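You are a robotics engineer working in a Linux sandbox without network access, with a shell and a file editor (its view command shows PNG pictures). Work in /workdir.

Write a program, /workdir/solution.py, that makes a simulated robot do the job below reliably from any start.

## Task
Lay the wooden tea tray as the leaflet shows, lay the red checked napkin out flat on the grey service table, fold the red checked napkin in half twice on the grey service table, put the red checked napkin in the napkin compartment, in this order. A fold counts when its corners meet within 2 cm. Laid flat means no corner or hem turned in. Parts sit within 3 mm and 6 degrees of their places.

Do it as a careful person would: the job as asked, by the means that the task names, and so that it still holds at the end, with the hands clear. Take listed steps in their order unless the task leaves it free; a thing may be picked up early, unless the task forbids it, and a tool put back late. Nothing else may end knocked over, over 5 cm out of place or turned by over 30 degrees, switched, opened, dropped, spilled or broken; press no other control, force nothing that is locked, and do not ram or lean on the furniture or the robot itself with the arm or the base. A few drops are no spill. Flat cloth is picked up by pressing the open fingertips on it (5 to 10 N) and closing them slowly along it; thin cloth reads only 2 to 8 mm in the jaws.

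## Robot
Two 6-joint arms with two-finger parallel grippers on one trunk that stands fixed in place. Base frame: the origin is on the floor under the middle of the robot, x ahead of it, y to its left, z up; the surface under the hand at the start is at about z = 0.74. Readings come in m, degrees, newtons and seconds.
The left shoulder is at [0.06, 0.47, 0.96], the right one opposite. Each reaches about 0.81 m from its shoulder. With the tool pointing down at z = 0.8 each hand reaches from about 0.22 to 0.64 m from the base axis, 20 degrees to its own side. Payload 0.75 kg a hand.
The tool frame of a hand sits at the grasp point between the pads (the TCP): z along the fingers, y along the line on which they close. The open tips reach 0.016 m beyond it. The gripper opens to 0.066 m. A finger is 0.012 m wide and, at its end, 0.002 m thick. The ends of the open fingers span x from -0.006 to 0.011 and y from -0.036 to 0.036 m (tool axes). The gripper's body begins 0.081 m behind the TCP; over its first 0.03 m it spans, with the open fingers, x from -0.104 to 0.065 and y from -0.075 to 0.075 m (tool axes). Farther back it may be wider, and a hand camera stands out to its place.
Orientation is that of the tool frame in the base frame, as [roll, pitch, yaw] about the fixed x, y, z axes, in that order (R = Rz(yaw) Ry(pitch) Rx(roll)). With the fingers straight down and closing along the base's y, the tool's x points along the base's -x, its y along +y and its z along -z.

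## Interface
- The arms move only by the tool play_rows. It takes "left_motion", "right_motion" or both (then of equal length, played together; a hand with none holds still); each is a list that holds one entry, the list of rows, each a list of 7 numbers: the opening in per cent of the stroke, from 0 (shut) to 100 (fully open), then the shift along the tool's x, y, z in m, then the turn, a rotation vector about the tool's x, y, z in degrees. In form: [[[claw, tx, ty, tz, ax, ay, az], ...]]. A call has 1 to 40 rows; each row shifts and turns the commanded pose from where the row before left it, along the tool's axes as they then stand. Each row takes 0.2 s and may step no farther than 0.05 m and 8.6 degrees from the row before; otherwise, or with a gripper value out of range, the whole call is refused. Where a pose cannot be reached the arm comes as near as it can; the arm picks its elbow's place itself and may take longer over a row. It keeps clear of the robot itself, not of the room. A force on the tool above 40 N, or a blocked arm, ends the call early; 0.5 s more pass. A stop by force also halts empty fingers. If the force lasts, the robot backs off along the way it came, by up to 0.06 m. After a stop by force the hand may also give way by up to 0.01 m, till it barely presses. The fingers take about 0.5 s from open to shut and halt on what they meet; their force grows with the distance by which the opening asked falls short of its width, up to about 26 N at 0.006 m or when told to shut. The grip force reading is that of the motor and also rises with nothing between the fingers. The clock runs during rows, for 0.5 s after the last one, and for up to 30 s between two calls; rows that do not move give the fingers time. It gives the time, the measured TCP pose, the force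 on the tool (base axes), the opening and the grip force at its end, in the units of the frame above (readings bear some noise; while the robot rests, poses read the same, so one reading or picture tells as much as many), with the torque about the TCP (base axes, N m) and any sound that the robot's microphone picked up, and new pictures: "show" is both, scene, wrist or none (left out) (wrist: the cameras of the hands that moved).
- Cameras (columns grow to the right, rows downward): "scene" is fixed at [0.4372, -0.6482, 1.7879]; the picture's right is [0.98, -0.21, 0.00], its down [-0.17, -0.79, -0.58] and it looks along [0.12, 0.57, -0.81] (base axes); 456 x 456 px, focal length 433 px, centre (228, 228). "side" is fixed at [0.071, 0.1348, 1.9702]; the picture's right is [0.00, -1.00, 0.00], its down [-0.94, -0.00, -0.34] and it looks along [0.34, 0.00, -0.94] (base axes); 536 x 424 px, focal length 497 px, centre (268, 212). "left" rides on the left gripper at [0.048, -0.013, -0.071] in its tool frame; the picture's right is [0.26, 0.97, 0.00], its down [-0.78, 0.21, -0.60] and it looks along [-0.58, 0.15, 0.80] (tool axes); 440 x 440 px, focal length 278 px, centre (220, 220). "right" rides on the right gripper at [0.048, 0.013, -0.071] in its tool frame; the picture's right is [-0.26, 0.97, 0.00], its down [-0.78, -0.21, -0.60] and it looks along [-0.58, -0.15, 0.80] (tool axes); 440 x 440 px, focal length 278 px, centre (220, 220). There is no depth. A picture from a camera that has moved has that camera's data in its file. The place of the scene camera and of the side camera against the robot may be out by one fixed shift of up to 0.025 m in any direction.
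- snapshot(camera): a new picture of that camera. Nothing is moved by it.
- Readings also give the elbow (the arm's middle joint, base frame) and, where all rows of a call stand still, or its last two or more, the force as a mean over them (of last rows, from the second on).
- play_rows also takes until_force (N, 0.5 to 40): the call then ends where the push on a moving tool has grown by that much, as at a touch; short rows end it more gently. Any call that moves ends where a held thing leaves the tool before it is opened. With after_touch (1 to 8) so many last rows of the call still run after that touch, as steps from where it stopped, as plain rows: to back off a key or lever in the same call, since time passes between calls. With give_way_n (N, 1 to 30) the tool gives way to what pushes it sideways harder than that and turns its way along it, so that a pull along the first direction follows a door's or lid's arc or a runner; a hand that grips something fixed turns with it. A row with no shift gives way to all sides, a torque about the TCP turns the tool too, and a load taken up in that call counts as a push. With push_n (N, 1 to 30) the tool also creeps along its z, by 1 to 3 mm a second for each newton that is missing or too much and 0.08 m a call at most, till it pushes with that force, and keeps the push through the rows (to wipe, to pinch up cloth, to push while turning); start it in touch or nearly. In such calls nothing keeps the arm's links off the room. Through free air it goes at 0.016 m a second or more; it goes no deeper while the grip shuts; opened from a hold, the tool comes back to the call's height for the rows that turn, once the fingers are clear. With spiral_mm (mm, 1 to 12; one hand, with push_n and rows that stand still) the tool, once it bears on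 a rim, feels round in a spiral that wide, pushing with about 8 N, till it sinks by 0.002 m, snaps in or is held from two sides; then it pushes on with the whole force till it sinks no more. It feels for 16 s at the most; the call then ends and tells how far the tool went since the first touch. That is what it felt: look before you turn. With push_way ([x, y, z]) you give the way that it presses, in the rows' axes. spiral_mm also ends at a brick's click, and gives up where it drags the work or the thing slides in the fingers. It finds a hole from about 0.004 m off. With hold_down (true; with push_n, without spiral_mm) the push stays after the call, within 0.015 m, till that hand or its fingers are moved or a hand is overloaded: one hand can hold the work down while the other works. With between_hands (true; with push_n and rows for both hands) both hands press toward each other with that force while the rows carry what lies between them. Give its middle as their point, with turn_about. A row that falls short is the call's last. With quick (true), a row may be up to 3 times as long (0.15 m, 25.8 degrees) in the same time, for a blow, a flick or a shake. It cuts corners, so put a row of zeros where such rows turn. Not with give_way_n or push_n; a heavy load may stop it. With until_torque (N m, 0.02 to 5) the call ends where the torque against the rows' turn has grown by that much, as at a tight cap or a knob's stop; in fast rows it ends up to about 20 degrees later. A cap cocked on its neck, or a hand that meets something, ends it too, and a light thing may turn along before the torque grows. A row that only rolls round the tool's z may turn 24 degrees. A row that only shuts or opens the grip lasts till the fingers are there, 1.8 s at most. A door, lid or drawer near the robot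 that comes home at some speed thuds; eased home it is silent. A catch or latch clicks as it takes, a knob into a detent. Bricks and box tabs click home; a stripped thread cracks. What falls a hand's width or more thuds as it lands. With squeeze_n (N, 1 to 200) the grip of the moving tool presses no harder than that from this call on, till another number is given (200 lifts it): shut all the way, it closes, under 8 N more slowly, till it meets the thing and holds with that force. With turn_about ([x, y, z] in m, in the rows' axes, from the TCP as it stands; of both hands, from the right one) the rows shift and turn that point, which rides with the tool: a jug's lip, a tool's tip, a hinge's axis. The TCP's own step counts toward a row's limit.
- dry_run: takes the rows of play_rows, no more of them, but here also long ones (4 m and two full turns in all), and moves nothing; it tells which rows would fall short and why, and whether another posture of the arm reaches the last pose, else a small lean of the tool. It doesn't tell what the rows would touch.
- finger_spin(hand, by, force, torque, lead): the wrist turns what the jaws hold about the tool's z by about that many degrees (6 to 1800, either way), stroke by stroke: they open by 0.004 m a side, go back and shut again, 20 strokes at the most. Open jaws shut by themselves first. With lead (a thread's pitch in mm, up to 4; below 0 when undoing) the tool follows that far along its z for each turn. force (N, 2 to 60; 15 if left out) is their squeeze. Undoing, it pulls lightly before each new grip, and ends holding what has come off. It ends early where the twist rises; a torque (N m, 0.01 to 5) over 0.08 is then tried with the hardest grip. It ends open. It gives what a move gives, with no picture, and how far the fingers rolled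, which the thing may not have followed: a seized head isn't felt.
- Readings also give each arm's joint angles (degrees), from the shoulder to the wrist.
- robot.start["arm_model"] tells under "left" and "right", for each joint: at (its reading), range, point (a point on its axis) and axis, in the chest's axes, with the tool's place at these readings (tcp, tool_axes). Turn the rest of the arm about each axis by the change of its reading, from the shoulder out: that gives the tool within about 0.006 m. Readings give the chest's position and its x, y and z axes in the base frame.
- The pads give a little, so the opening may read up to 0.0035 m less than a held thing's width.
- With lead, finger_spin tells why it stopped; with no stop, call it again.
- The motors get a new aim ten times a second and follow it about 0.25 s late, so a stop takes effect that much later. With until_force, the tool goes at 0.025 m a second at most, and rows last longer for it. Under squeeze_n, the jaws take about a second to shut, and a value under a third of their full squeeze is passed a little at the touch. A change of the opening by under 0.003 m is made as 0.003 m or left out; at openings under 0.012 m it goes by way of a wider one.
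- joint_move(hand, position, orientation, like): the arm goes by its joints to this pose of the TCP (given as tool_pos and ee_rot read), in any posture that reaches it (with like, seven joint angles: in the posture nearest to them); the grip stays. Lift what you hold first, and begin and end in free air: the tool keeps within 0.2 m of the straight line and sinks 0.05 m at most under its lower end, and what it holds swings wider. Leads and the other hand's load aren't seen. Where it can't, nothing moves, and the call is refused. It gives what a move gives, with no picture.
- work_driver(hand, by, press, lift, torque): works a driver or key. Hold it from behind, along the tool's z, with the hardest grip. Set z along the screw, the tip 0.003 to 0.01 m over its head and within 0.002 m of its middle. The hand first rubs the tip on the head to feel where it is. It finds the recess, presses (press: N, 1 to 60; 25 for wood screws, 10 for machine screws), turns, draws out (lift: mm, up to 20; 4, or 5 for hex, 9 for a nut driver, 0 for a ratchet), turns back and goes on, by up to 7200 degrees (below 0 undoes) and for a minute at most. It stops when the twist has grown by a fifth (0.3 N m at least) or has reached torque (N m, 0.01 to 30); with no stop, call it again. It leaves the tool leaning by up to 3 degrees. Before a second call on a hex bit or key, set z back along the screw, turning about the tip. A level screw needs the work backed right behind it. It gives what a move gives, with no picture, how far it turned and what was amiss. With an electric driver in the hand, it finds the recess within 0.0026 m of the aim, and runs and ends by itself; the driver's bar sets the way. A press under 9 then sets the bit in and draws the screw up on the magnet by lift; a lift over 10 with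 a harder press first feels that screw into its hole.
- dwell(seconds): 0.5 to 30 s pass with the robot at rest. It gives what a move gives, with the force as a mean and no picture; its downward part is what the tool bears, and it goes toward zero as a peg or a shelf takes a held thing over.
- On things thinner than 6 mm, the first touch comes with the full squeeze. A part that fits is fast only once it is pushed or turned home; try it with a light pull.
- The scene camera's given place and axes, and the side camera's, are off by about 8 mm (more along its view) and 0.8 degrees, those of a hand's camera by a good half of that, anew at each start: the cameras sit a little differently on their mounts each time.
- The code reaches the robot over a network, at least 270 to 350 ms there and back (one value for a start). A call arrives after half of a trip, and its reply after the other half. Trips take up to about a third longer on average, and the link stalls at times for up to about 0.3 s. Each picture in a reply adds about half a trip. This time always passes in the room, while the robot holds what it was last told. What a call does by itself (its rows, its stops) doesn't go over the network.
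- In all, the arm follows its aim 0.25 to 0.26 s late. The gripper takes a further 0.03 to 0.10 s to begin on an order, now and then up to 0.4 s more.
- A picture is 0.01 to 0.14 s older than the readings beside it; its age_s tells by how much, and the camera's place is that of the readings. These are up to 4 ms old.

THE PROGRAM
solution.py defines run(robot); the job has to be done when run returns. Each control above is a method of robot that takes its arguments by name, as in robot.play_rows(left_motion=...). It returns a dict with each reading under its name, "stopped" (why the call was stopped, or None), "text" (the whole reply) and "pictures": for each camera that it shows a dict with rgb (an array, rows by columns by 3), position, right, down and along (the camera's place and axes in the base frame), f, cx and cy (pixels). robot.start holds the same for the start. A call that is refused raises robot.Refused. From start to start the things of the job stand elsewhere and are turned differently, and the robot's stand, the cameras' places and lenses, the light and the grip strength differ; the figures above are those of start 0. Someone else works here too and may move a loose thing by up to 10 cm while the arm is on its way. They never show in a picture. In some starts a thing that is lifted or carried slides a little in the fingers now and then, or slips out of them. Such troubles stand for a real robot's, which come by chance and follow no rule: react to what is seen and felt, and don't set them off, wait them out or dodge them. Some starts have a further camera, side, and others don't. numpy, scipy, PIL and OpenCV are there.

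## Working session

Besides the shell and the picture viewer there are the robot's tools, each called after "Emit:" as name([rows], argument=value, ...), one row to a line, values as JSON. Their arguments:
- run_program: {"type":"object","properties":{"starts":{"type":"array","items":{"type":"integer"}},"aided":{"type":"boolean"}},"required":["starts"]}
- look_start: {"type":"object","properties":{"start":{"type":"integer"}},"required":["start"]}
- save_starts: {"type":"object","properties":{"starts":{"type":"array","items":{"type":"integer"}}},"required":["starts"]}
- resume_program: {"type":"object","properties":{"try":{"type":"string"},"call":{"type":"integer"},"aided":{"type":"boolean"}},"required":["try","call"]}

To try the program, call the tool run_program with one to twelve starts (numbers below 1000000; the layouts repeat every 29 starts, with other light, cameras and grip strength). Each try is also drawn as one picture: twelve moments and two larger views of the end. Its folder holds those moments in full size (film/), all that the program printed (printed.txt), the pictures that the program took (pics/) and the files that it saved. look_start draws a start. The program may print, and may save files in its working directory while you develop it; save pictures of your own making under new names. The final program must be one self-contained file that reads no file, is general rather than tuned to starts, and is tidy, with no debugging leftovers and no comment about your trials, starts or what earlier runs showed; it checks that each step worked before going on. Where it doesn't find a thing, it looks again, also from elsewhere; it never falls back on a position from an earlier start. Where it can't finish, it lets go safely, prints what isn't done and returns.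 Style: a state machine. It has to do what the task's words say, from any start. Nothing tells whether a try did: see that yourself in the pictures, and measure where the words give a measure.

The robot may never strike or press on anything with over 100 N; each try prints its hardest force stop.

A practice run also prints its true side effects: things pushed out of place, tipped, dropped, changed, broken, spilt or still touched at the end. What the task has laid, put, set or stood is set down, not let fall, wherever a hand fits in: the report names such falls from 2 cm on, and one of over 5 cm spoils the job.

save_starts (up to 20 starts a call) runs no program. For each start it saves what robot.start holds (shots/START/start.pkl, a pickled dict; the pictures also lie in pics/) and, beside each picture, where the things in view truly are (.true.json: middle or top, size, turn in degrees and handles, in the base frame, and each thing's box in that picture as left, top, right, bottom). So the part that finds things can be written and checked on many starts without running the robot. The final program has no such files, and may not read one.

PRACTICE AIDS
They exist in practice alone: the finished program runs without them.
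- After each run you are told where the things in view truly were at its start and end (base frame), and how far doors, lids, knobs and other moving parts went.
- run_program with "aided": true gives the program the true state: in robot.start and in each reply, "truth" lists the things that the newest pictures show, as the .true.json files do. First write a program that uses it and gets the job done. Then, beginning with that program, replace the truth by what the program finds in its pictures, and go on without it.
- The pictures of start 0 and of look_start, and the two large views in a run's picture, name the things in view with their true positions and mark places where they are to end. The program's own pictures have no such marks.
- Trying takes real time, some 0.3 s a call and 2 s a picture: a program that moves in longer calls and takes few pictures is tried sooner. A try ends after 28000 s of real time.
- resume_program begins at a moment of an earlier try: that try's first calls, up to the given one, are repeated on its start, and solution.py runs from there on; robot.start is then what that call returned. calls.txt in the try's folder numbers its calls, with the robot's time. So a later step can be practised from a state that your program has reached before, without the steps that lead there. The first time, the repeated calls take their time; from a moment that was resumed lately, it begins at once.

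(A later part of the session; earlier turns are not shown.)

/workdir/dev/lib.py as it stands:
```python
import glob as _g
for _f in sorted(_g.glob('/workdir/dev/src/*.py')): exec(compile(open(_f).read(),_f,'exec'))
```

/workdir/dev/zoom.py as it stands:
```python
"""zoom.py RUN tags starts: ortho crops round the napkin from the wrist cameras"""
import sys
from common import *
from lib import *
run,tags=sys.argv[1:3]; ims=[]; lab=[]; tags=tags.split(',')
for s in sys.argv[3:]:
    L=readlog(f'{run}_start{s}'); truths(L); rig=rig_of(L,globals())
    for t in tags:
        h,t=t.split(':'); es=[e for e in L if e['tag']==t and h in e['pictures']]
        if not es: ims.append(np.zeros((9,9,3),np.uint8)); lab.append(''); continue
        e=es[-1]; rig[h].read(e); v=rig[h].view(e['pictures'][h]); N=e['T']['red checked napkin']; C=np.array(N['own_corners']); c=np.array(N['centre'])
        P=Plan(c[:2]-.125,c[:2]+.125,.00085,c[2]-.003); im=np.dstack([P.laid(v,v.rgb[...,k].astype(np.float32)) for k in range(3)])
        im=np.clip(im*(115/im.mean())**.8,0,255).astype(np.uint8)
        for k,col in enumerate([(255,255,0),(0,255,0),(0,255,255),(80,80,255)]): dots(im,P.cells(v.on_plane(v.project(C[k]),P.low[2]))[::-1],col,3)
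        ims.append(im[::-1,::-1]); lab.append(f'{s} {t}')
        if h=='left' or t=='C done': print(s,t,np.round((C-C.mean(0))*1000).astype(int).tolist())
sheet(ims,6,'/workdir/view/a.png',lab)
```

Emit:
run_program(starts=[8,9,15,17,21,25,37,38,44,46,50,54], aided=true)

```text
start 8: the program ran to its end; ended at 129 s after 52 calls; force stops 0; side effects: none; picture: runs/012_start8/film.png
truly, at the start (base frame, m): small steel teapot middle [0.56, 0.443, 0.78], turned 32.0 degrees; tea infuser middle [0.292, 0.388, 0.764], turned -69.0 degrees; teapot lid middle [0.387, 0.442, 0.755], turned -68.0 degrees; clay cup middle [0.42, 0.318, 0.771], turned -158.0 degrees; red checked napkin middle [0.433, 0.08, 0.741], its own corners [[0.254, 0.235, 0.741], [0.279, -0.087, 0.741], [0.601, -0.069, 0.744], [0.576, 0.253, 0.741]], 100% lying open; grey service table top [0.52, 0.04, 0.74], turned -90.0 degrees; napkin compartment top [0.319, -0.305, 0.746], turned -90.0 degrees; wooden tea tray middle [0.388, -0.305, 0.753], turned -90.0 degrees
truly, at the end (base frame, m): small steel teapot middle [0.56, 0.443, 0.78], turned 32.0 degrees; tea infuser middle [0.292, 0.388, 0.764], turned -69.0 degrees; teapot lid middle [0.387, 0.442, 0.755], turned -68.0 degrees; clay cup middle [0.42, 0.318, 0.771], turned -158.0 degrees; red checked napkin middle [0.313, -0.294, 0.75], its own corners [[0.24, -0.235, 0.748], [0.259, -0.208, 0.747], [0.247, -0.195, 0.747], [0.223, -0.229, 0.747]], 31% lying open; grey service table top [0.52, 0.04, 0.74], turned -90.0 degrees; napkin compartment top [0.319, -0.305, 0.746], turned -90.0 degrees; wooden tea tray middle [0.388, -0.305, 0.753], turned -90.0 degrees; arm hub middle [0.445, -0.825, 0.752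], turned -90.0 degrees
done | real 594

start 9: the program ran to its end; ended at 133 s after 48 calls; force stops 0; side effects: none; picture: runs/012_start9/film.png
truly, at the start (base frame, m): small steel teapot middle [0.533, 0.534, 0.78], turned -125.0 degrees; tea infuser middle [0.425, 0.307, 0.764], turned 35.0 degrees; teapot lid middle [0.285, 0.337, 0.755], turned 0.0 degrees; clay cup middle [0.36, 0.516, 0.771], turned 153.0 degrees; red checked napkin middle [0.439, 0.065, 0.74], its own corners [[0.236, 0.186, 0.741], [0.317, -0.126, 0.741], [0.631, -0.052, 0.741], [0.55, 0.261, 0.741]], 100% lying open; grey service table top [0.57, 0.09, 0.74], turned -90.0 degrees; napkin compartment top [0.369, -0.255, 0.746], turned -90.0 degrees; wooden tea tray middle [0.438, -0.255, 0.753], turned -90.0 degrees
truly, at the end (base frame, m): small steel teapot middle [0.533, 0.534, 0.78], turned -125.0 degrees; tea infuser middle [0.425, 0.307, 0.764], turned 35.0 degrees; teapot lid middle [0.285, 0.337, 0.755], turned 0.0 degrees; clay cup middle [0.36, 0.516, 0.771], turned 153.0 degrees; red checked napkin middle [0.361, -0.255, 0.75], its own corners [[0.269, -0.199, 0.765], [0.285, -0.183, 0.747], [0.296, -0.164, 0.747], [0.296, -0.212, 0.747]], 29% lying open; grey service table top [0.57, 0.09, 0.74], turned -90.0 degrees; napkin compartment top [0.369, -0.255, 0.746], turned -90.0 degrees; wooden tea tray middle [0.438, -0.255, 0.753], turned -90.0 degrees; locking collar middle [0.405, -0.82, 0.747], turned -90.0 degrees; arm hub middle [0.495, -0.775, 0.752], turned -90.0 degrees
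done | real 587

start 15: the program ran to its end; ended at 130 s after 49 calls; force stops 0; side effects: none; picture: runs/012_start15/film.png
truly, at the start (base frame, m): small steel teapot middle [0.591, 0.38, 0.78], turned -140.0 degrees; tea infuser middle [0.345, 0.328, 0.764], turned -103.0 degrees; teapot lid middle [0.457, 0.404, 0.755], turned -177.0 degrees; clay cup middle [0.439, 0.546, 0.771], turned 44.0 degrees; red checked napkin middle [0.467, 0.069, 0.74], its own corners [[0.267, 0.196, 0.741], [0.339, -0.119, 0.741], [0.655, -0.053, 0.746], [0.583, 0.262, 0.741]], 100% lying open; grey service table top [0.57, 0.09, 0.74], turned -90.0 degrees; napkin compartment top [0.369, -0.255, 0.746], turned -90.0 degrees; wooden tea tray middle [0.438, -0.255, 0.753], turned -90.0 degrees
truly, at the end (base frame, m): small steel teapot middle [0.591, 0.38, 0.78], turned -140.0 degrees; tea infuser middle [0.345, 0.328, 0.764], turned -103.0 degrees; teapot lid middle [0.457, 0.404, 0.755], turned -177.0 degrees; clay cup middle [0.439, 0.546, 0.771], turned 44.0 degrees; red checked napkin middle [0.372, -0.247, 0.751], its own corners [[0.3, -0.168, 0.748], [0.305, -0.193, 0.746], [0.289, -0.176, 0.747], [0.277, -0.169, 0.747]], 28% lying open; grey service table top [0.57, 0.09, 0.74], turned -90.0 degrees; napkin compartment top [0.369, -0.255, 0.746], turned -90.0 degrees; wooden tea tray middle [0.438, -0.255, 0.753], turned -90.0 degrees; locking collar middle [0.405, -0.82, 0.747], turned -90.0 degrees; arm hub middle [0.495, -0.775, 0.752], turned -90.0 degrees
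done | real 525

start 17: the program ran to its end; ended at 127 s after 48 calls; force stops 0; side effects: none; picture: runs/012_start17/film.png
truly, at the start (base frame, m): small steel teapot middle [0.604, 0.325, 0.78], turned -82.0 degrees; tea infuser middle [0.387, 0.353, 0.764], turned -89.0 degrees; teapot lid middle [0.368, 0.518, 0.755], turned 15.0 degrees; clay cup middle [0.497, 0.596, 0.771], turned 27.0 degrees; red checked napkin middle [0.412, 0.103, 0.74], its own corners [[0.209, 0.225, 0.74], [0.289, -0.088, 0.741], [0.604, -0.014, 0.741], [0.523, 0.299, 0.741]], 100% lying open; grey service table top [0.57, 0.09, 0.74], turned -90.0 degrees; napkin compartment top [0.369, -0.255, 0.746], turned -90.0 degrees; wooden tea tray middle [0.438, -0.255, 0.753], turned -90.0 degrees
truly, at the end (base frame, m): small steel teapot middle [0.604, 0.325, 0.78], turned -82.0 degrees; tea infuser middle [0.387, 0.353, 0.764], turned -89.0 degrees; teapot lid middle [0.368, 0.518, 0.755], turned 15.0 degrees; clay cup middle [0.497, 0.596, 0.771], turned 27.0 degrees; red checked napkin middle [0.366, -0.251, 0.751], its own corners [[0.293, -0.184, 0.749], [0.28, -0.188, 0.747], [0.273, -0.179, 0.747], [0.295, -0.181, 0.749]], 27% lying open; grey service table top [0.57, 0.09, 0.74], turned -90.0 degrees; napkin compartment top [0.369, -0.255, 0.746], turned -90.0 degrees; wooden tea tray middle [0.438, -0.255, 0.753], turned -90.0 degrees; locking collar middle [0.405, -0.82, 0.747], turned -90.0 degrees; arm hub middle [0.495, -0.775, 0.752], turned -90.0 degrees
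done | real 534

start 21: the program ran to its end; ended at 73 s after 25 calls; force stops 0; side effects: bt napkin is still touched; picture: runs/012_start21/film.png
truly, at the start (base frame, m): small steel teapot middle [0.552, 0.508, 0.78], turned -7.0 degrees; tea infuser middle [0.471, 0.34, 0.764], turned 47.0 degrees; teapot lid middle [0.632, 0.29, 0.755], turned 68.0 degrees; clay cup middle [0.289, 0.48, 0.771], turned 123.0 degrees; red checked napkin middle [0.453, 0.127, 0.74], its own corners [[0.279, 0.287, 0.741], [0.294, -0.035, 0.741], [0.617, -0.027, 0.741], [0.602, 0.296, 0.741]], 100% lying open; grey service table top [0.57, 0.09, 0.74], turned -90.0 degrees; napkin compartment top [0.369, -0.255, 0.746], turned -90.0 degrees; wooden tea tray middle [0.438, -0.255, 0.753], turned -90.0 degrees
truly, at the end (base frame, m): small steel teapot middle [0.552, 0.508, 0.78], turned -7.0 degrees; tea infuser middle [0.471, 0.34, 0.764], turned 47.0 degrees; teapot lid middle [0.632, 0.29, 0.755], turned 68.0 degrees; clay cup middle [0.289, 0.48, 0.771], turned 123.0 degrees; red checked napkin middle [0.384, 0.09, 0.746], its own corners [[0.319, 0.253, 0.742], [0.307, -0.056, 0.742], [0.306, -0.057, 0.741], [0.324, 0.249, 0.741]], 46% lying open; grey service table top [0.57, 0.09, 0.74], turned -90.0 degrees; napkin compartment top [0.369, -0.255, 0.746], turned -90.0 degrees; tea tray leaflet middle [0.768, 0.002, 0.873], turned -86.0 degrees; wooden tea tray middle [0.438, -0.255, 0.753], turned -90.0 degrees
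no pinch2 | real 343

start 25: the program ran to its end; ended at 139 s after 49 calls; force stops 0; side effects: none; picture: runs/012_start25/film.png
truly, at the start (base frame, m): small steel teapot middle [0.621, 0.435, 0.78], turned 65.0 degrees; tea infuser middle [0.486, 0.322, 0.764], turned 172.0 degrees; teapot lid middle [0.316, 0.312, 0.755], turned 99.0 degrees; clay cup middle [0.493, 0.578, 0.771], turned -99.0 degrees; red checked napkin middle [0.468, 0.088, 0.74], its own corners [[0.337, 0.285, 0.741], [0.276, -0.033, 0.741], [0.592, -0.1, 0.741], [0.653, 0.217, 0.741]], 100% lying open; grey service table top [0.57, 0.09, 0.74], turned -90.0 degrees; napkin compartment top [0.369, -0.255, 0.746], turned -90.0 degrees; wooden tea tray middle [0.438, -0.255, 0.753], turned -90.0 degrees
truly, at the end (base frame, m): small steel teapot middle [0.621, 0.435, 0.78], turned 65.0 degrees; tea infuser middle [0.486, 0.322, 0.764], turned 172.0 degrees; teapot lid middle [0.316, 0.312, 0.755], turned 99.0 degrees; clay cup middle [0.493, 0.578, 0.771], turned -99.0 degrees; red checked napkin middle [0.357, -0.252, 0.75], its own corners [[0.284, -0.182, 0.75], [0.269, -0.217, 0.757], [0.269, -0.199, 0.771], [0.27, -0.191, 0.762]], 28% lying open; grey service table top [0.57, 0.09, 0.74], turned -90.0 degrees; napkin compartment top [0.369, -0.255, 0.746], turned -90.0 degrees; wooden tea tray middle [0.438, -0.255, 0.753], turned -90.0 degrees; locking collar middle [0.405, -0.82, 0.747], turned -90.0 degrees; arm hub middle [0.495, -0.775, 0.752], turned -90.0 degrees
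done | real 546

start 37: the program ran to its end; ended at 133 s after 48 calls; force stops 0; side effects: none; picture: runs/012_start37/film.png
truly, at the start (base frame, m): small steel teapot middle [0.56, 0.443, 0.78], turned 32.0 degrees; tea infuser middle [0.292, 0.388, 0.764], turned -69.0 degrees; teapot lid middle [0.387, 0.442, 0.755], turned -68.0 degrees; clay cup middle [0.42, 0.318, 0.771], turned -158.0 degrees; red checked napkin middle [0.433, 0.08, 0.741], its own corners [[0.254, 0.235, 0.741], [0.279, -0.087, 0.741], [0.601, -0.069, 0.744], [0.576, 0.253, 0.741]], 100% lying open; grey service table top [0.52, 0.04, 0.74], turned -90.0 degrees; napkin compartment top [0.319, -0.305, 0.746], turned -90.0 degrees; wooden tea tray middle [0.388, -0.305, 0.753], turned -90.0 degrees
truly, at the end (base frame, m): small steel teapot middle [0.56, 0.443, 0.78], turned 32.0 degrees; tea infuser middle [0.292, 0.388, 0.764], turned -69.0 degrees; teapot lid middle [0.387, 0.442, 0.755], turned -68.0 degrees; clay cup middle [0.42, 0.318, 0.771], turned -158.0 degrees; red checked napkin middle [0.316, -0.318, 0.751], its own corners [[0.22, -0.251, 0.749], [0.248, -0.259, 0.747], [0.243, -0.248, 0.747], [0.22, -0.281, 0.768]], 29% lying open; grey service table top [0.52, 0.04, 0.74], turned -90.0 degrees; napkin compartment top [0.319, -0.305, 0.746], turned -90.0 degrees; wooden tea tray middle [0.388, -0.305, 0.753], turned -90.0 degrees; arm hub middle [0.445, -0.825, 0.752], turned -90.0 degrees
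done | real 578

start 38: the program ran to its end; ended at 67 s after 24 calls; force stops 0; side effects: bt napkin is still touched; picture: runs/012_start38/film.png
truly, at the start (base frame, m): small steel teapot middle [0.533, 0.534, 0.78], turned -125.0 degrees; tea infuser middle [0.425, 0.307, 0.764], turned 35.0 degrees; teapot lid middle [0.285, 0.337, 0.755], turned 0.0 degrees; clay cup middle [0.36, 0.516, 0.771], turned 153.0 degrees; red checked napkin middle [0.439, 0.065, 0.74], its own corners [[0.236, 0.186, 0.741], [0.317, -0.126, 0.741], [0.631, -0.052, 0.741], [0.55, 0.261, 0.741]], 100% lying open; grey service table top [0.57, 0.09, 0.74], turned -90.0 degrees; napkin compartment top [0.369, -0.255, 0.746], turned -90.0 degrees; wooden tea tray middle [0.438, -0.255, 0.753], turned -90.0 degrees
truly, at the end (base frame, m): small steel teapot middle [0.533, 0.534, 0.78], turned -125.0 degrees; tea infuser middle [0.425, 0.307, 0.764], turned 35.0 degrees; teapot lid middle [0.285, 0.337, 0.755], turned 0.0 degrees; clay cup middle [0.36, 0.516, 0.771], turned 153.0 degrees; red checked napkin middle [0.389, 0.084, 0.748], its own corners [[0.309, 0.24, 0.742], [0.336, -0.072, 0.742], [0.338, -0.078, 0.741], [0.31, 0.233, 0.741]], 44% lying open; grey service table top [0.57, 0.09, 0.74], turned -90.0 degrees; napkin compartment top [0.369, -0.255, 0.746], turned -90.0 degrees; wooden tea tray middle [0.438, -0.255, 0.753], turned -90.0 degrees; tea tray leaflet middle [0.774, -0.092, 0.873], turned -92.0 degrees
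no pinch2 | real 308

start 44: the program ran to its end; ended at 125 s after 47 calls; force stops 0; side effects: none; picture: runs/012_start44/film.png
truly, at the start (base frame, m): small steel teapot middle [0.591, 0.38, 0.78], turned -140.0 degrees; tea infuser middle [0.345, 0.328, 0.764], turned -103.0 degrees; teapot lid middle [0.457, 0.404, 0.755], turned -177.0 degrees; clay cup middle [0.439, 0.546, 0.771], turned 44.0 degrees; red checked napkin middle [0.467, 0.069, 0.74], its own corners [[0.267, 0.196, 0.741], [0.339, -0.119, 0.741], [0.655, -0.053, 0.746], [0.583, 0.262, 0.741]], 100% lying open; grey service table top [0.57, 0.09, 0.74], turned -90.0 degrees; napkin compartment top [0.369, -0.255, 0.746], turned -90.0 degrees; wooden tea tray middle [0.438, -0.255, 0.753], turned -90.0 degrees
truly, at the end (base frame, m): small steel teapot middle [0.591, 0.38, 0.78], turned -140.0 degrees; tea infuser middle [0.345, 0.328, 0.764], turned -103.0 degrees; teapot lid middle [0.457, 0.404, 0.755], turned -177.0 degrees; clay cup middle [0.439, 0.546, 0.771], turned 44.0 degrees; red checked napkin middle [0.373, -0.26, 0.749], its own corners [[0.295, -0.183, 0.748], [0.326, -0.182, 0.747], [0.299, -0.181, 0.747], [0.283, -0.182, 0.747]], 29% lying open; grey service table top [0.57, 0.09, 0.74], turned -90.0 degrees; napkin compartment top [0.369, -0.255, 0.746], turned -90.0 degrees; wooden tea tray middle [0.438, -0.255, 0.753], turned -90.0 degrees; locking collar middle [0.405, -0.82, 0.747], turned -90.0 degrees; arm hub middle [0.495, -0.775, 0.752], turned -90.0 degrees
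done | real 550

start 46: the program ran to its end; ended at 67 s after 24 calls; force stops 0; side effects: bt napkin is still touched; picture: runs/012_start46/film.png
truly, at the start (base frame, m): small steel teapot middle [0.604, 0.325, 0.78], turned -82.0 degrees; tea infuser middle [0.387, 0.353, 0.764], turned -89.0 degrees; teapot lid middle [0.368, 0.518, 0.755], turned 15.0 degrees; clay cup middle [0.497, 0.596, 0.771], turned 27.0 degrees; red checked napkin middle [0.412, 0.103, 0.74], its own corners [[0.209, 0.225, 0.74], [0.289, -0.088, 0.741], [0.604, -0.014, 0.741], [0.523, 0.299, 0.741]], 100% lying open; grey service table top [0.57, 0.09, 0.74], turned -90.0 degrees; napkin compartment top [0.369, -0.255, 0.746], turned -90.0 degrees; wooden tea tray middle [0.438, -0.255, 0.753], turned -90.0 degrees
truly, at the end (base frame, m): small steel teapot middle [0.604, 0.325, 0.78], turned -82.0 degrees; tea infuser middle [0.387, 0.353, 0.764], turned -89.0 degrees; teapot lid middle [0.368, 0.518, 0.755], turned 15.0 degrees; clay cup middle [0.497, 0.596, 0.771], turned 27.0 degrees; red checked napkin middle [0.382, 0.084, 0.746], its own corners [[0.3, 0.241, 0.741], [0.328, -0.072, 0.741], [0.337, -0.077, 0.741], [0.305, 0.233, 0.741]], 48% lying open; grey service table top [0.57, 0.09, 0.74], turned -90.0 degrees; napkin compartment top [0.369, -0.255, 0.746], turned -90.0 degrees; wooden tea tray middle [0.438, -0.255, 0.753], turned -90.0 degrees; tea tray leaflet middle [0.781, -0.093, 0.873], turned -87.0 degrees
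no pinch2 | real 315

start 50: the program ran to its end; ended at 126 s after 47 calls; force stops 0; side effects: none; picture: runs/012_start50/film.png
truly, at the start (base frame, m): small steel teapot middle [0.552, 0.508, 0.78], turned -7.0 degrees; tea infuser middle [0.471, 0.34, 0.764], turned 47.0 degrees; teapot lid middle [0.632, 0.29, 0.755], turned 68.0 degrees; clay cup middle [0.289, 0.48, 0.771], turned 123.0 degrees; red checked napkin middle [0.453, 0.127, 0.74], its own corners [[0.279, 0.287, 0.741], [0.294, -0.035, 0.741], [0.617, -0.027, 0.741], [0.602, 0.296, 0.741]], 100% lying open; grey service table top [0.57, 0.09, 0.74], turned -90.0 degrees; napkin compartment top [0.369, -0.255, 0.746], turned -90.0 degrees; wooden tea tray middle [0.438, -0.255, 0.753], turned -90.0 degrees; tea tray leaflet middle [0.768, 0.002, 0.873], turned -86.0 degrees
truly, at the end (base frame, m): small steel teapot middle [0.552, 0.508, 0.78], turned -7.0 degrees; tea infuser middle [0.471, 0.34, 0.764], turned 47.0 degrees; teapot lid middle [0.632, 0.29, 0.755], turned 68.0 degrees; clay cup middle [0.289, 0.48, 0.771], turned 123.0 degrees; red checked napkin middle [0.366, -0.259, 0.75], its own corners [[0.284, -0.189, 0.748], [0.281, -0.189, 0.747], [0.284, -0.184, 0.747], [0.295, -0.189, 0.748]], 26% lying open; grey service table top [0.57, 0.09, 0.74], turned -90.0 degrees; napkin compartment top [0.369, -0.255, 0.746], turned -90.0 degrees; wooden tea tray middle [0.438, -0.255, 0.753], turned -90.0 degrees; locking collar middle [0.405, -0.82, 0.747], turned -90.0 degrees; arm hub middle [0.495, -0.775, 0.752], turned -90.0 degrees
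done | real 557

start 54: the program ran to its end; ended at 138 s after 49 calls; force stops 0; side effects: none; picture: runs/012_start54/film.png
truly, at the start (base frame, m): small steel teapot middle [0.621, 0.435, 0.78], turned 65.0 degrees; tea infuser middle [0.486, 0.322, 0.764], turned 172.0 degrees; teapot lid middle [0.316, 0.312, 0.755], turned 99.0 degrees; clay cup middle [0.493, 0.578, 0.771], turned -99.0 degrees; red checked napkin middle [0.468, 0.088, 0.74], its own corners [[0.337, 0.285, 0.741], [0.276, -0.033, 0.741], [0.592, -0.1, 0.741], [0.653, 0.217, 0.741]], 100% lying open; grey service table top [0.57, 0.09, 0.74], turned -90.0 degrees; napkin compartment top [0.369, -0.255, 0.746], turned -90.0 degrees; wooden tea tray middle [0.438, -0.255, 0.753], turned -90.0 degrees
truly, at the end (base frame, m): small steel teapot middle [0.621, 0.435, 0.78], turned 65.0 degrees; tea infuser middle [0.486, 0.322, 0.764], turned 172.0 degrees; teapot lid middle [0.316, 0.312, 0.755], turned 99.0 degrees; clay cup middle [0.493, 0.578, 0.771], turned -99.0 degrees; red checked napkin middle [0.362, -0.253, 0.75], its own corners [[0.271, -0.194, 0.747], [0.277, -0.179, 0.747], [0.293, -0.162, 0.747], [0.283, -0.193, 0.748]], 28% lying open; grey service table top [0.57, 0.09, 0.74], turned -90.0 degrees; napkin compartment top [0.369, -0.255, 0.746], turned -90.0 degrees; wooden tea tray middle [0.438, -0.255, 0.753], turned -90.0 degrees; locking collar middle [0.405, -0.82, 0.747], turned -90.0 degrees; arm hub middle [0.495, -0.775, 0.752], turned -90.0 degrees
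done | real 590
```

```bash
cd /workdir/runs; for s in 8 9 15 17 21 25 37 38 44 46 50 54; do echo "== $s"; grep -v '^start\|^pinched\|^C \|  C \|down r\|press r\|F2 axis' 012_start$s/out.txt | sed -e 's/\[\[.*\]\] //' | cut -c1-110; done
```

```text
== 8
both,shift,pin,side 0 7 22 0
  edges (8, 3) (21, 25)
  pressed l z4.8 r0.2 w45.1 f0 F9 | r z4.3 r-0.1 w45.0 f0 F7 | 
  landed [-1.5 -1.6  4.1] [-0.3  0.9  3.6]
  shut l z5.1 r0.4 w3.1 f5 F8 | r z4.3 r-0.2 w2.6 f4 F8 | 
  lifted l z27.1 r-0.5 w2.3 f3 F-3 | r z25.0 r0.6 w2.3 f3 F-3 | 
  held {'left': 0.0023, 'right': 0.0023}
F1 done top 0.762 open 0.53 d [324, 13, 323, 16, 336, 310]
leans (8, 33)
  edges (8, 18) (20, 22)
  pressed l z5.8 r-0.0 w54.5 f0 F8 | r z7.5 r0.0 w54.9 f0 F8 | 
  landed [-0.2  0.4  5.1] [-1.2 -2.2  4.7]
  shut l z5.7 r-0.1 w7.8 f9 F9 | r z7.4 r0.1 w3.2 f6 F8 | 
  lifted l z25.6 r1.0 w1.8 f22 F-3 | r z21.3 r-1.6 w3.1 f5 F-3 | 
  held {'left': 0.0018, 'right': 0.0025}
F2 done top 0.77 open 0.31 d [25, 20, 41, 19, 28, 44]
  shut r z4.5 r2.7 w4.9 f3 F4 | 
  lifted r z24.0 r0.1 w1.8 f20 F-3 | 
done
== 9
both,shift,pin,side 0 7 22 20
  edges (9, 3) (23, 25)
  pressed l z-0.1 r-0.2 w44.8 f0 F9 | r z4.0 r-0.1 w44.8 f1 F8 | 
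  landed [ 0.2  1.1 -0.8] [ 0.6 -0.2  3.3]
  shut l z-0.1 r-0.3 w1.6 f33 F9 | r z3.9 r-0.0 w2.4 f5 F7 | 
  lifted l z28.7 r0.1 w1.6 f33 F-3 | r z27.1 r0.6 w2.4 f5 F-2 | 
  held {'left': 0.0016, 'right': 0.0024}
F1 done top 0.761 open 0.52 d [322, 12, 304, 38, 334, 292]
leans (8, 33)
  edges (10, 19) (15, 18)
  pressed l z1.2 r0.0 w54.8 f0 F7 | r z7.2 r0.3 w54.8 f0 F10 | 
  landed [ 0.2 -1.8  0.5] [-1.6 -2.1  4.5]
  shut l z0.9 r0.0 w2.4 f33 F7 | r z7.4 r0.1 w8.8 f29 F9 | 
  lifted l z22.5 r0.9 w2.4 f33 F-3 | r z22.5 r-1.7 w2.8 f10 F-1 | 
  held {'left': 0.0024, 'right': 0.0032}
F2 done top 0.771 open 0.28 d [35, 25, 38, 41, 55, 17]
  shut r z4.6 r3.0 w2.4 f33 F5 | 
  lifted r z24.5 r0.1 w2.4 f33 F-3 | 
done
== 15
both,shift,pin,side 0 7 30 0
  edges (9, 3) (23, 25)
  pressed l z-0.3 r-0.2 w45.1 f0 F8 | r z3.3 r0.1 w45.1 f0 F8 | 
  landed [-0.  -0.4 -0.9] [-1.2 -0.4  2.6]
  shut l z-0.1 r-0.1 w2.9 f6 F7 | r z3.3 r0.3 w2.2 f7 F8 | 
  lifted l z27.0 r-0.1 w1.6 f32 F-3 | r z25.4 r1.1 w2.2 f6 F-2 | 
  held {'left': 0.0016, 'right': 0.0022}
F1 done top 0.757 open 0.56 d [324, 26, 322, 38, 349, 296]
leans (8, 33)
  edges (15, 16) (20, 3)
  pressed l z0.9 r-0.2 w55.0 f0 F8 | r z7.8 r0.2 w54.7 f0 F8 | 
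  landed [1.1 0.4 0.2] [-1.3 -1.7  5. ]
  shut l z0.8 r-0.2 w2.6 f7 F10 | r z7.8 r-0.1 w3.2 f4 F7 | 
  lifted l z26.2 r0.7 w2.2 f6 F-3 | r z24.3 r-1.1 w1.6 f33 F-3 | 
  held {'left': 0.0022, 'right': 0.0016}
F2 done top 0.784 open 0.29 d [56, 23, 17, 52, 51, 40]
  shut r z4.8 r3.1 w9.0 f31 F4 | 
  lifted r z25.4 r0.1 w8.6 f30 F-1 | 
done
== 17
both,shift,pin,side 0 7 30 20
  edges (14, 3) (20, 25)
  pressed l z-0.6 r-0.2 w45.1 f0 F8 | r z0.9 r-0.1 w44.8 f0 F7 | 
  landed [ 1.9  0.7 -1.3] [0.9 0.5 0.2]
  shut l z-0.5 r-0.0 w2.5 f5 F8 | r z1.0 r-0.4 w2.5 f5 F7 | 
  lifted l z28.7 r-0.3 w2.2 f4 F-2 | r z21.4 r1.2 w2.2 f4 F-3 | 
  held {'left': 0.0022, 'right': 0.0022}
F1 done top 0.754 open 0.53 d [323, 5, 324, 10, 329, 318]
leans (8, 33)
  edges (7, 20) (13, 14)
  pressed l z1.0 r0.1 w54.9 f0 F8 | r z2.3 r-0.0 w54.9 f1 F8 | 
  landed [-0.9  1.2  0.3] [-0.3 -0.5 -0.5]
  shut l z1.0 r-0.1 w11.5 f4 F5 | r z2.1 r0.2 w10.9 f1 F3 | 
  lifted l z35.6 r-0.3 w2.0 f4 F-3 | r z37.5 r0.5 w1.7 f33 F-4 | 
  held {'left': 0.0022, 'right': 0.0017}
F2 done top 0.772 open 0.27 d [38, 18, 20, 12, 32, 26]
  shut r z1.5 r3.4 w9.0 f33 F5 | 
  lifted r z23.0 r0.2 w2.5 f12 F-3 | 
done
== 21
both,shift,pin,side 0 11 22 0
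  edges (18, 3) (20, 25)
  pressed l z-0.2 r-0.1 w44.8 f0 F7 | r z-0.1 r0.1 w44.8 f0 F7 | 
  landed [ 1.9  1.2 -0.9] [ 0.   1.1 -0.8]
  shut l z-0.2 r0.3 w2.4 f6 F7 | r z-0.0 r-0.2 w2.4 f4 F8 | 
  lifted l z30.1 r-0.2 w2.4 f5 F-3 | r z24.7 r0.5 w2.4 f4 F-2 | 
  held {'left': 0.0024, 'right': 0.0024}
F1 done top 0.754 open 0.53 d [324, 4, 324, 9, 327, 321]
leans (8, 33)
  edges (7, 22) (11, 12)
  pressed l z1.1 r-0.0 w54.8 f0 F7 | r z0.7 r-0.1 w55.1 f1 F7 | 
  landed [-0.8  0.8  0.4] [-3.4  0.2 -2. ]
  shut l z1.2 r-0.2 w2.4 f7 F9 | r z0.1 r0.7 w0.0 f25 F8 | 
  lifted l z25.9 r0.8 w1.9 f6 F-2 | r z22.9 r-0.9 w0.0 f26 F-3 | 
no pinch2
== 25
both,shift,pin,side 0 11 22 20
  edges (11, 3) (21, 25)
  pressed l z0.3 r-0.1 w45.0 f0 F8 | r z3.2 r-0.0 w45.0 f0 F8 | 
  landed [ 0.8  1.5 -0.3] [ 0.5 -0.2  2.5]
  shut l z0.2 r-0.2 w2.7 f4 F8 | r z3.3 r-0.1 w2.7 f3 F8 | 
  lifted l z28.0 r-0.5 w2.4 f4 F-3 | r z27.2 r0.3 w2.4 f3 F-2 | 
  held {'left': 0.0024, 'right': 0.0024}
F1 done top 0.755 open 0.57 d [323, 24, 323, 35, 346, 300]
leans (8, 33)
  edges (10, 16) (18, 25)
  pressed l z1.6 r0.2 w54.9 f0 F6 | r z5.1 r-0.2 w55.2 f1 F8 | 
  landed [1.  0.7 0.9] [-0.5 -3.   2.3]
  shut l z1.5 r0.2 w2.7 f4 F8 | r z5.1 r1.0 w3.9 f5 F8 | 
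  lifted l z27.2 r0.8 w2.1 f3 F-2 | r z22.5 r-0.9 w1.8 f23 F-3 | 
  held {'left': 0.0021, 'right': 0.0021}
F2 done top 0.779 open 0.29 d [60, 23, 16, 37, 52, 32]
  shut r z4.2 r3.4 w3.0 f5 F6 | 
  lifted r z23.1 r-0.2 w3.0 f4 F-2 | 
done
== 37
both,shift,pin,side 1 7 22 0
  edges (10, 3) (21, 25)
  pressed l z1.0 r0.0 w44.8 f0 F7 | r z4.3 r-0.2 w45.1 f0 F8 | 
  landed [-0.1  0.6  0.4] [-0.5  2.6  3.6]
  shut l z1.0 r0.2 w2.2 f9 F8 | r z4.3 r0.1 w1.9 f33 F7 | 
  lifted l z27.9 r-0.5 w1.9 f8 F-2 | r z25.0 r0.0 w1.9 f33 F-2 | 
  held {'left': 0.0019, 'right': 0.0019}
F1 done top 0.759 open 0.54 d [324, 22, 322, 29, 346, 301]
leans (8, 14)
  edges (7, 16) (34, 25)
  pressed l z3.3 r-0.1 w54.7 f0 F8 | r z5.5 r-0.1 w55.0 f0 F6 | 
  landed [-0.3  0.4  2.6] [-6.8 -3.1  4.2]
  shut l z3.4 r-0.0 w1.6 f33 F8 | r z5.5 r-0.3 w2.2 f33 F6 | 
  lifted l z27.0 r0.1 w1.6 f33 F-3 | r z22.4 r-0.7 w2.2 f33 F-2 | 
  held {'left': 0.0016, 'right': 0.0022}
F2 done top 0.769 open 0.3 d [33, 22, 59, 46, 23, 47]
  shut r z6.0 r3.2 w3.2 f5 F6 | 
  lifted r z23.1 r-0.2 w3.2 f4 F-3 | 
done
== 38
both,shift,pin,side 1 7 22 20
  edges (10, 3) (23, 25)
  pressed l z-1.3 r-0.2 w45.0 f0 F8 | r z3.6 r0.2 w44.9 f0 F7 | 
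  landed [ 0.5  0.3 -2. ] [2.7 1.3 2.9]
  shut l z-1.3 r-0.3 w2.3 f6 F9 | r z3.4 r0.3 w2.5 f4 F7 | 
  lifted l z28.9 r0.1 w2.3 f6 F-3 | r z24.2 r0.5 w2.4 f3 F-3 | 
  held {'left': 0.0022, 'right': 0.0024}
F1 done top 0.755 open 0.53 d [323, 5, 323, 12, 328, 318]
leans (8, 14)
  edges (3, 23) (11, 14)
  pressed l z0.1 r0.1 w55.0 f0 F8 | r z11.6 r-0.0 w55.0 f0 F7 | 
  landed [-1.1 -0.9 -0.6] [ 2.3 -2.1 10.4]
  shut l z0.2 r0.0 w1.7 f33 F9 | r z11.6 r0.7 w0.0 f26 F7 | 
  lifted l z25.0 r0.9 w1.7 f33 F-2 | r z24.5 r0.7 w0.0 f26 F-2 | 
no pinch2
== 44
both,shift,pin,side 1 7 30 0
  edges (8, 3) (22, 25)
  pressed l z2.6 r-0.2 w45.0 f1 F7 | r z3.5 r0.2 w44.9 f0 F8 | 
  landed [0.3 1.3 1.9] [-1.8  0.4  2.8]
  shut l z2.8 r-0.3 w1.9 f33 F8 | r z3.6 r-0.1 w2.7 f4 F8 | 
  lifted l z28.9 r-0.2 w1.9 f33 F-3 | r z26.9 r0.6 w1.9 f33 F-3 | 
  held {'left': 0.0019, 'right': 0.0018}
F1 done top 0.764 open 0.54 d [322, 22, 323, 5, 326, 320]
leans (8, 14)
  edges (9, 10) (19, 25)
  pressed l z2.3 r-0.0 w54.6 f0 F8 | r z5.8 r-0.2 w54.6 f0 F7 | 
  landed [ 0.6 -1.   1.6] [-2.8 -0.   4.7]
  shut l z2.3 r-0.3 w3.4 f4 F8 | r z5.8 r-0.1 w2.9 f4 F7 | 
  lifted l z24.1 r1.1 w1.6 f33 F-3 | r z28.8 r0.6 w1.6 f34 F-3 | 
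  held {'left': 0.0016, 'right': 0.0016}
F2 done top 0.764 open 0.3 d [33, 30, 18, 21, 10, 48]
  shut r z5.1 r3.4 w3.9 f4 F5 | 
  lifted r z22.7 r-0.2 w3.7 f3 F1 | 
done
== 46
both,shift,pin,side 1 7 30 20
  edges (11, 3) (21, 25)
  pressed l z3.5 r-0.1 w45.0 f0 F10 | r z0.1 r0.0 w45.0 f0 F7 | 
  landed [-0.3 -0.6  2.8] [ 0.6  1.5 -0.6]
  shut l z3.3 r-0.1 w3.0 f3 F6 | r z0.3 r0.1 w2.4 f5 F7 | 
  lifted l z28.3 r-0.6 w1.9 f32 F-2 | r z26.0 r0.6 w2.3 f5 F-1 | 
  held {'left': 0.0019, 'right': 0.0023}
F1 done top 0.756 open 0.54 d [324, 11, 322, 11, 331, 315]
leans (8, 14)
  edges (8, 25) (6, 10)
  pressed l z3.1 r-0.0 w54.9 f0 F9 | r z6.4 r-0.1 w55.0 f0 F8 | 
  landed [0.3 0.2 2.4] [-0.7 -0.5  5.2]
  shut l z3.2 r0.1 w2.4 f32 F9 | r z6.3 r-0.2 w0.0 f25 F7 | 
  lifted l z26.0 r0.5 w2.4 f32 F-3 | r z28.3 r-0.2 w0.0 f24 F-2 | 
no pinch2
== 50
both,shift,pin,side 1 11 22 0
  edges (13, 3) (21, 25)
  pressed l z3.8 r-0.2 w45.2 f0 F6 | r z-0.2 r-0.0 w44.8 f0 F7 | 
  landed [-0.5  0.1  3.1] [-0.7  1.  -1. ]
  shut l z3.8 r-0.3 w1.8 f33 F7 | r z-0.1 r-0.0 w1.8 f33 F7 | 
  lifted l z26.3 r-0.4 w1.8 f33 F-3 | r z27.0 r0.5 w1.8 f33 F-2 | 
  held {'left': 0.0018, 'right': 0.0018}
F1 done top 0.757 open 0.54 d [324, 12, 321, 11, 331, 314]
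leans (8, 14)
  edges (7, 25) (4, 9)
  pressed l z3.0 r0.1 w55.0 f0 F7 | r z0.5 r0.0 w54.8 f0 F4 | 
  landed [ 0.9 -1.   2.3] [-3.4  3.3 -0.7]
  shut l z3.1 r-0.2 w2.4 f3 F7 | r z-1.7 r-0.2 w2.0 f33 F7 | 
  lifted l z25.2 r0.7 w1.6 f33 F-2 | r z24.7 r0.7 w2.0 f33 F-2 | 
  held {'left': 0.0016, 'right': 0.002}
F2 done top 0.773 open 0.26 d [24, 17, 11, 9, 8, 26]
  shut r z-0.2 r3.3 w10.0 f32 F3 | 
  lifted r z23.3 r-0.1 w9.2 f30 F-2 | 
done
== 54
both,shift,pin,side 1 11 22 20
  edges (9, 3) (22, 25)
  pressed l z2.6 r0.1 w45.0 f0 F6 | r z1.4 r0.0 w45.0 f0 F7 | 
  landed [-1.8 -2.6  1.9] [-0.   0.5  0.8]
  shut l z2.7 r0.2 w2.3 f4 F8 | r z1.3 r-0.3 w2.3 f3 F7 | 
  lifted l z24.1 r-0.9 w2.3 f3 F-3 | r z24.6 r0.6 w2.3 f4 F-4 | 
  held {'left': 0.0023, 'right': 0.0023}
F1 done top 0.755 open 0.54 d [324, 4, 323, 9, 328, 319]
leans (8, 14)
  edges (4, 21) (11, 14)
  pressed l z3.1 r0.1 w54.9 f0 F8 | r z2.3 r0.0 w54.6 f0 F7 | 
  landed [0.7 0.2 2.4] [-6.6  1.8  1.1]
  shut l z3.1 r0.2 w7.3 f12 F8 | r z1.9 r-0.1 w3.9 f6 F8 | 
  lifted l z25.9 r0.3 w6.8 f11 F-3 | r z20.9 r1.2 w3.4 f5 F-2 | 
  held {'left': 0.0021, 'right': 0.0034}
F2 done top 0.782 open 0.26 d [9, 28, 31, 11, 36, 8]
  shut r z2.1 r2.9 w3.4 f5 F5 | 
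  lifted r z24.6 r0.0 w3.4 f5 F-3 | 
done
```

```bash
cd /workdir/dev; python3 zoom.py 012 "left:F2 done,right:C done" 8 9 15 17 25 37 44 50 54;  python3 resid.py 012 8 9 15 17 25 37 44 50 54
```

```text
8 F2 done [[-3, -9, 1], [19, 3, 0], [6, 18, 0], [-22, -12, 0]]
8 C done [[-2, -18, 1], [17, 9, 0], [5, 22, 0], [-19, -12, 0]]
9 F2 done [[-31, -2, 0], [4, 0, 0], [20, 19, 0], [7, -17, 1]]
9 C done [[-18, -10, 14], [-2, 7, -4], [9, 25, -4], [9, -22, -4]]
15 F2 done [[28, 25, 0], [4, -25, 0], [-12, -7, 0], [-21, 7, 0]]
15 C done [[7, 8, 1], [12, -17, -1], [-4, 1, 0], [-16, 7, 0]]
17 F2 done [[18, 9, 1], [-11, -16, -1], [-14, 2, -1], [7, 4, 1]]
17 C done [[8, -1, 1], [-5, -5, -1], [-12, 4, -1], [10, 2, 1]]
25 F2 done [[34, 13, 0], [-15, -22, 0], [-17, 1, 0], [-2, 7, 1]]
25 C done [[11, 15, -10], [-4, -20, -3], [-4, -2, 11], [-3, 6, 2]]
37 F2 done [[-6, 16, 0], [17, -7, 0], [17, 15, 0], [-26, -25, 0]]
37 C done [[-13, 9, -4], [15, 1, -6], [10, 12, -6], [-13, -21, 15]]
44 F2 done [[-2, 9, 0], [27, -6, 0], [-3, -1, 0], [-21, -1, 0]]
44 C done [[-6, -1, 1], [25, 0, 0], [-2, 1, 0], [-18, 0, 0]]
50 F2 done [[2, 8, 0], [-10, -13, 0], [-1, 1, 0], [10, 3, 0]]
50 C done [[-2, -1, 0], [-5, -1, -1], [-2, 4, -1], [9, -1, 0]]
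54 F2 done [[-11, -7, 0], [-4, -2, 0], [16, 17, 0], [0, -9, 1]]
54 C done [[-10, -12, 0], [-4, 3, 0], [12, 20, 0], [2, -11, 1]]
8  pinch: pred [[8, -8], [8, -6]] resid [[5, -1], [4, 9]]  pinch2: pred [[-2, -6], [-14, -32]] resid [[-18, -9], [-9, -2]] each [[-9, -48], [9, -39], [-10, -38], [-19, -40]]
9  pinch: pred [[8, -13], [9, -9]] resid [[24, 33], [3, 10]]  pinch2: pred [[-11, -9], [10, -52]] resid [[-24, 9], [-24, 16]] each [[1, -4], [25, -13], [40, -7], [16, 9]]
15  pinch: pred [[6, -12], [6, -11]] resid [[21, -15], [19, 16]]  pinch2: pred [[25, 38], [-7, -15]] resid [[1, 12], [-1, 29]] each [[29, 7], [28, -5], [9, -13], [7, 16]]
17  pinch: pred [[9, -5], [10, 1]] resid [[-4, 14], [-4, 1]]  pinch2: pred [[5, -8], [12, -18]] resid [[25, 31], [8, 19]] each [[20, 14], [-4, -17], [-8, -4], [1, 15]]
25  pinch: pred [[19, -23], [18, 1]] resid [[4, -3], [5, 5]]  pinch2: pred [[28, 26], [-5, -20]] resid [[22, 8], [20, 25]] each [[26, 5], [3, -2], [-4, -2], [16, 23]]
37  pinch: pred [[18, -14], [18, 9]] resid [[5, -2], [3, -3]]  pinch2: pred [[-8, 2], [-30, -44]] resid [[-13, 23], [-16, 7]] each [[-6, 7], [7, -16], [1, -15], [-14, -8]]
44  pinch: pred [[7, -12], [7, -10]] resid [[-4, 7], [-4, -11]]  pinch2: pred [[-20, -5], [-3, -12]] resid [[-8, 21], [-15, 13]] each [[14, 17], [23, -4], [14, -3], [-1, 10]]
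50  pinch: pred [[12, -7], [13, 6]] resid [[-3, 13], [-6, 4]]  pinch2: pred [[6, -4], [2, -21]] resid [[7, 25], [9, 23]] each [[9, 18], [2, -7], [2, 0], [11, 22]]
54  pinch: pred [[12, -9], [11, 0]] resid [[-7, 17], [-7, 1]]  pinch2: pred [[8, -6], [15, -15]] resid [[-15, 1], [-30, -11]] each [[-6, -11], [9, -12], [28, 3], [-3, -8]]
```

View /workdir/view/a.png

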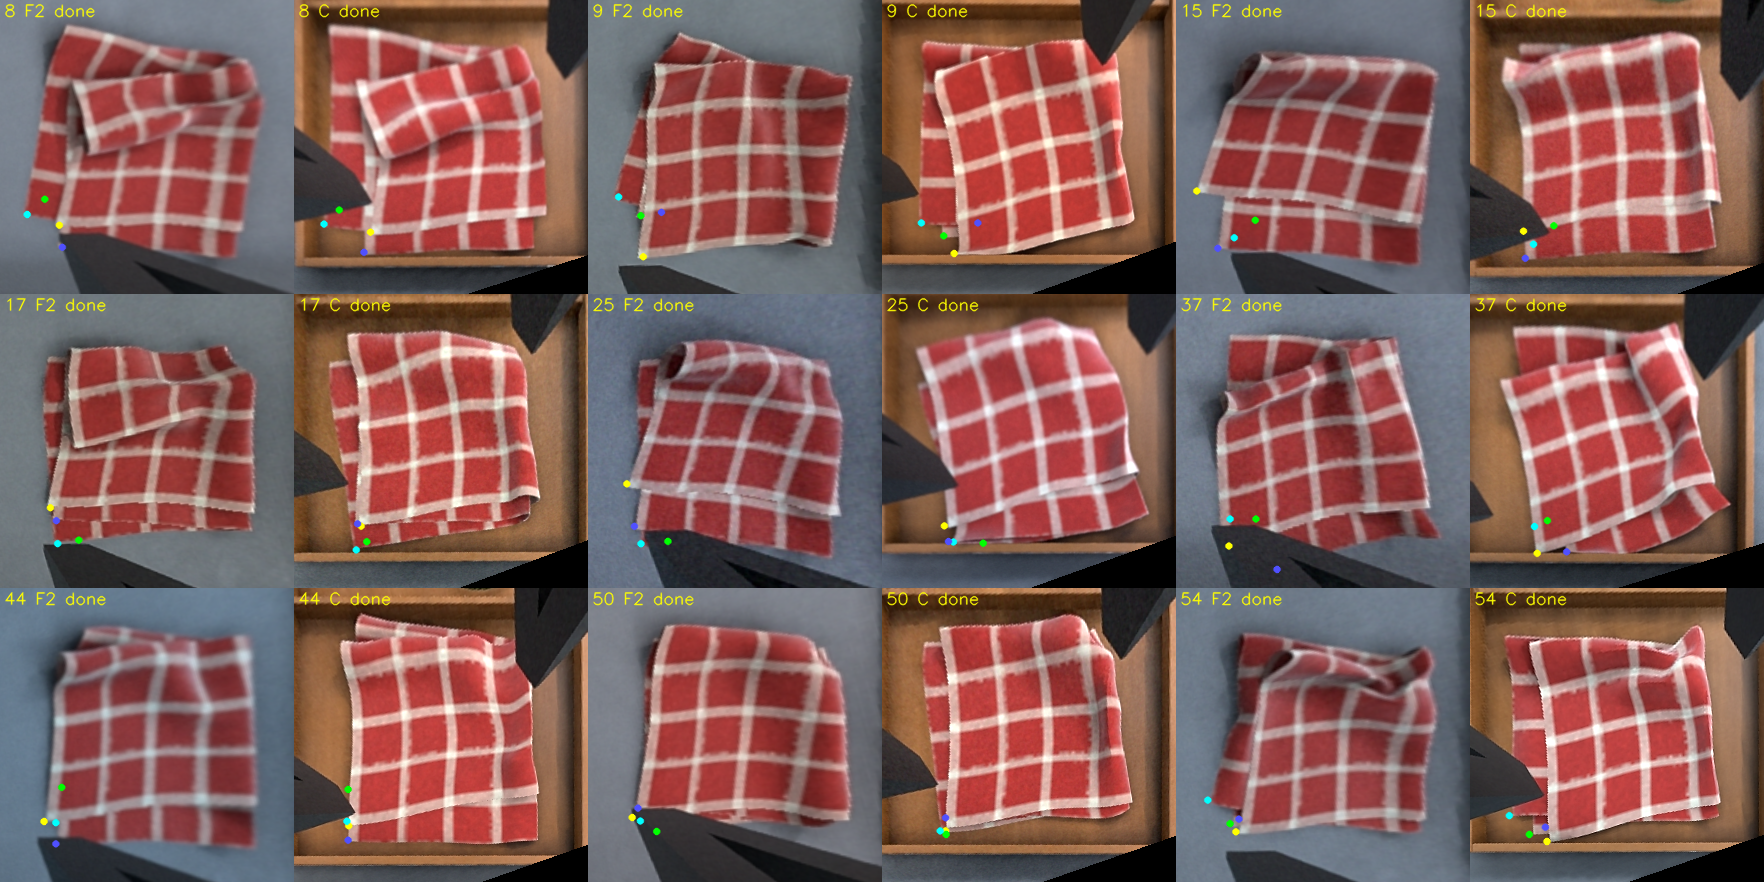

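```bash
cd /workdir/runs; ls -d 00[7-9]* 010* | tr '\n' ' '; ls 008_start8 ; for d in 007_* 008_*; do echo == $d; head -c 700 $d/out.txt | sed -e 's/\[\[.*\]\] //' | grep -v '^left tray\|^right tray' | head -3; done | cut -c1-150 | head -60
```

```text
007_start100 007_start101 007_start102 007_start103 008_start15 008_start17 008_start21 008_start25 008_start8 008_start9 009_start15 009_start17 009_start21 009_start25 009_start8 009_start9 010_start15 010_start17 010_start21 010_start25 010_start37 010_start38 010_start44 010_start46 010_start50 010_start54 010_start8 010_start9 calls.txt
film
film.png
log.pkl
out.txt
pics
printed.txt
solution.py
== 007_start100
 [0.3795, 0.3297, 0.9756] [179.7, -0.7, 180.0] 1.3
 [0.3799, -0.3296, 0.9715] [-179.4, -1.3, 180.0] 3.1
done
== 007_start101
 [0.3794, 0.3292, 0.9723] [179.4, -1.3, -179.9] 1.0
 [0.3794, -0.3296, 0.9716] [-179.3, -1.4, 179.8] 3.0
done
== 007_start102
 [0.38, 0.3314, 0.9797] [179.9, -0.5, 179.9] 1.2
 [0.3789, -0.3293, 0.9718] [-179.4, -1.3, 180.0] 3.7
done
== 007_start103
 [0.3805, 0.3303, 0.9719] [179.5, -1.3, 180.0] 1.4
 [0.3805, -0.3299, 0.9717] [-179.3, -1.2, 179.8] 3.2
done
== 008_start15
left [ 0.129  0.753  0.98  -0.702  0.078 -0.233] [ 4.243 -0.901 -5.151]
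right [ 0.778 -0.281  0.072 -2.162 -1.03  -1.015] [-2.233 -0.786  1.707]
tray [-0.298 -1.442] 0.13770967806966
== 008_start17
left [-0.566  1.398  1.843  0.687 -3.275 -5.017] [-1.667  0.497 -7.803]
right [-0.452 -0.27  -1.188  1.806  1.404 -2.018] [-0.376  0.597 -4.585]
tray [1.241 2.134] 0.40785244537087717
== 008_start21
left [-0.722  0.794  1.51   2.064 -0.435 -2.322] [ 4.493 -4.431 -2.521]
right [ 0.284 -0.252 -0.9   -0.645 -0.391  3.19 ] [-4.561 -0.056 -2.227]
tray [ 1.051 -1.479] 0.29541172193110066
== 008_start25
left [ 1.208  2.183  2.33  -4.584  3.223  2.081] [16.144 -2.299 -9.568]
right [ 0.327 -0.212  0.51  -0.685 -0.99  -2.284] [-0.381 -1.625  5.296]
tray [-0.452 -3.629] 0.38286104576219
== 008_start8
left [ 0.768  0.766  0.59  -3.557 -0.668  4.034] [1.254 4.605 0.046]
right [ 0.283  0.059 -0.018  0.058  0.881 -0.17 ] [ 2.243 -2.329 -0.254]
tray [-1.295 -0.505] 0.11527380177258288
== 008_start9
left [-1.188 -0.591 -0.547  3.731 -0.638  2.369] [-3.373 -0.762 -0.212]
right [ 0.931 -0.364 -0.709 -2.712 -0.125 -0.108] [-2.907  0.376 -1.365]
tray [-0.799  0.825] -0.2010007128412636
```

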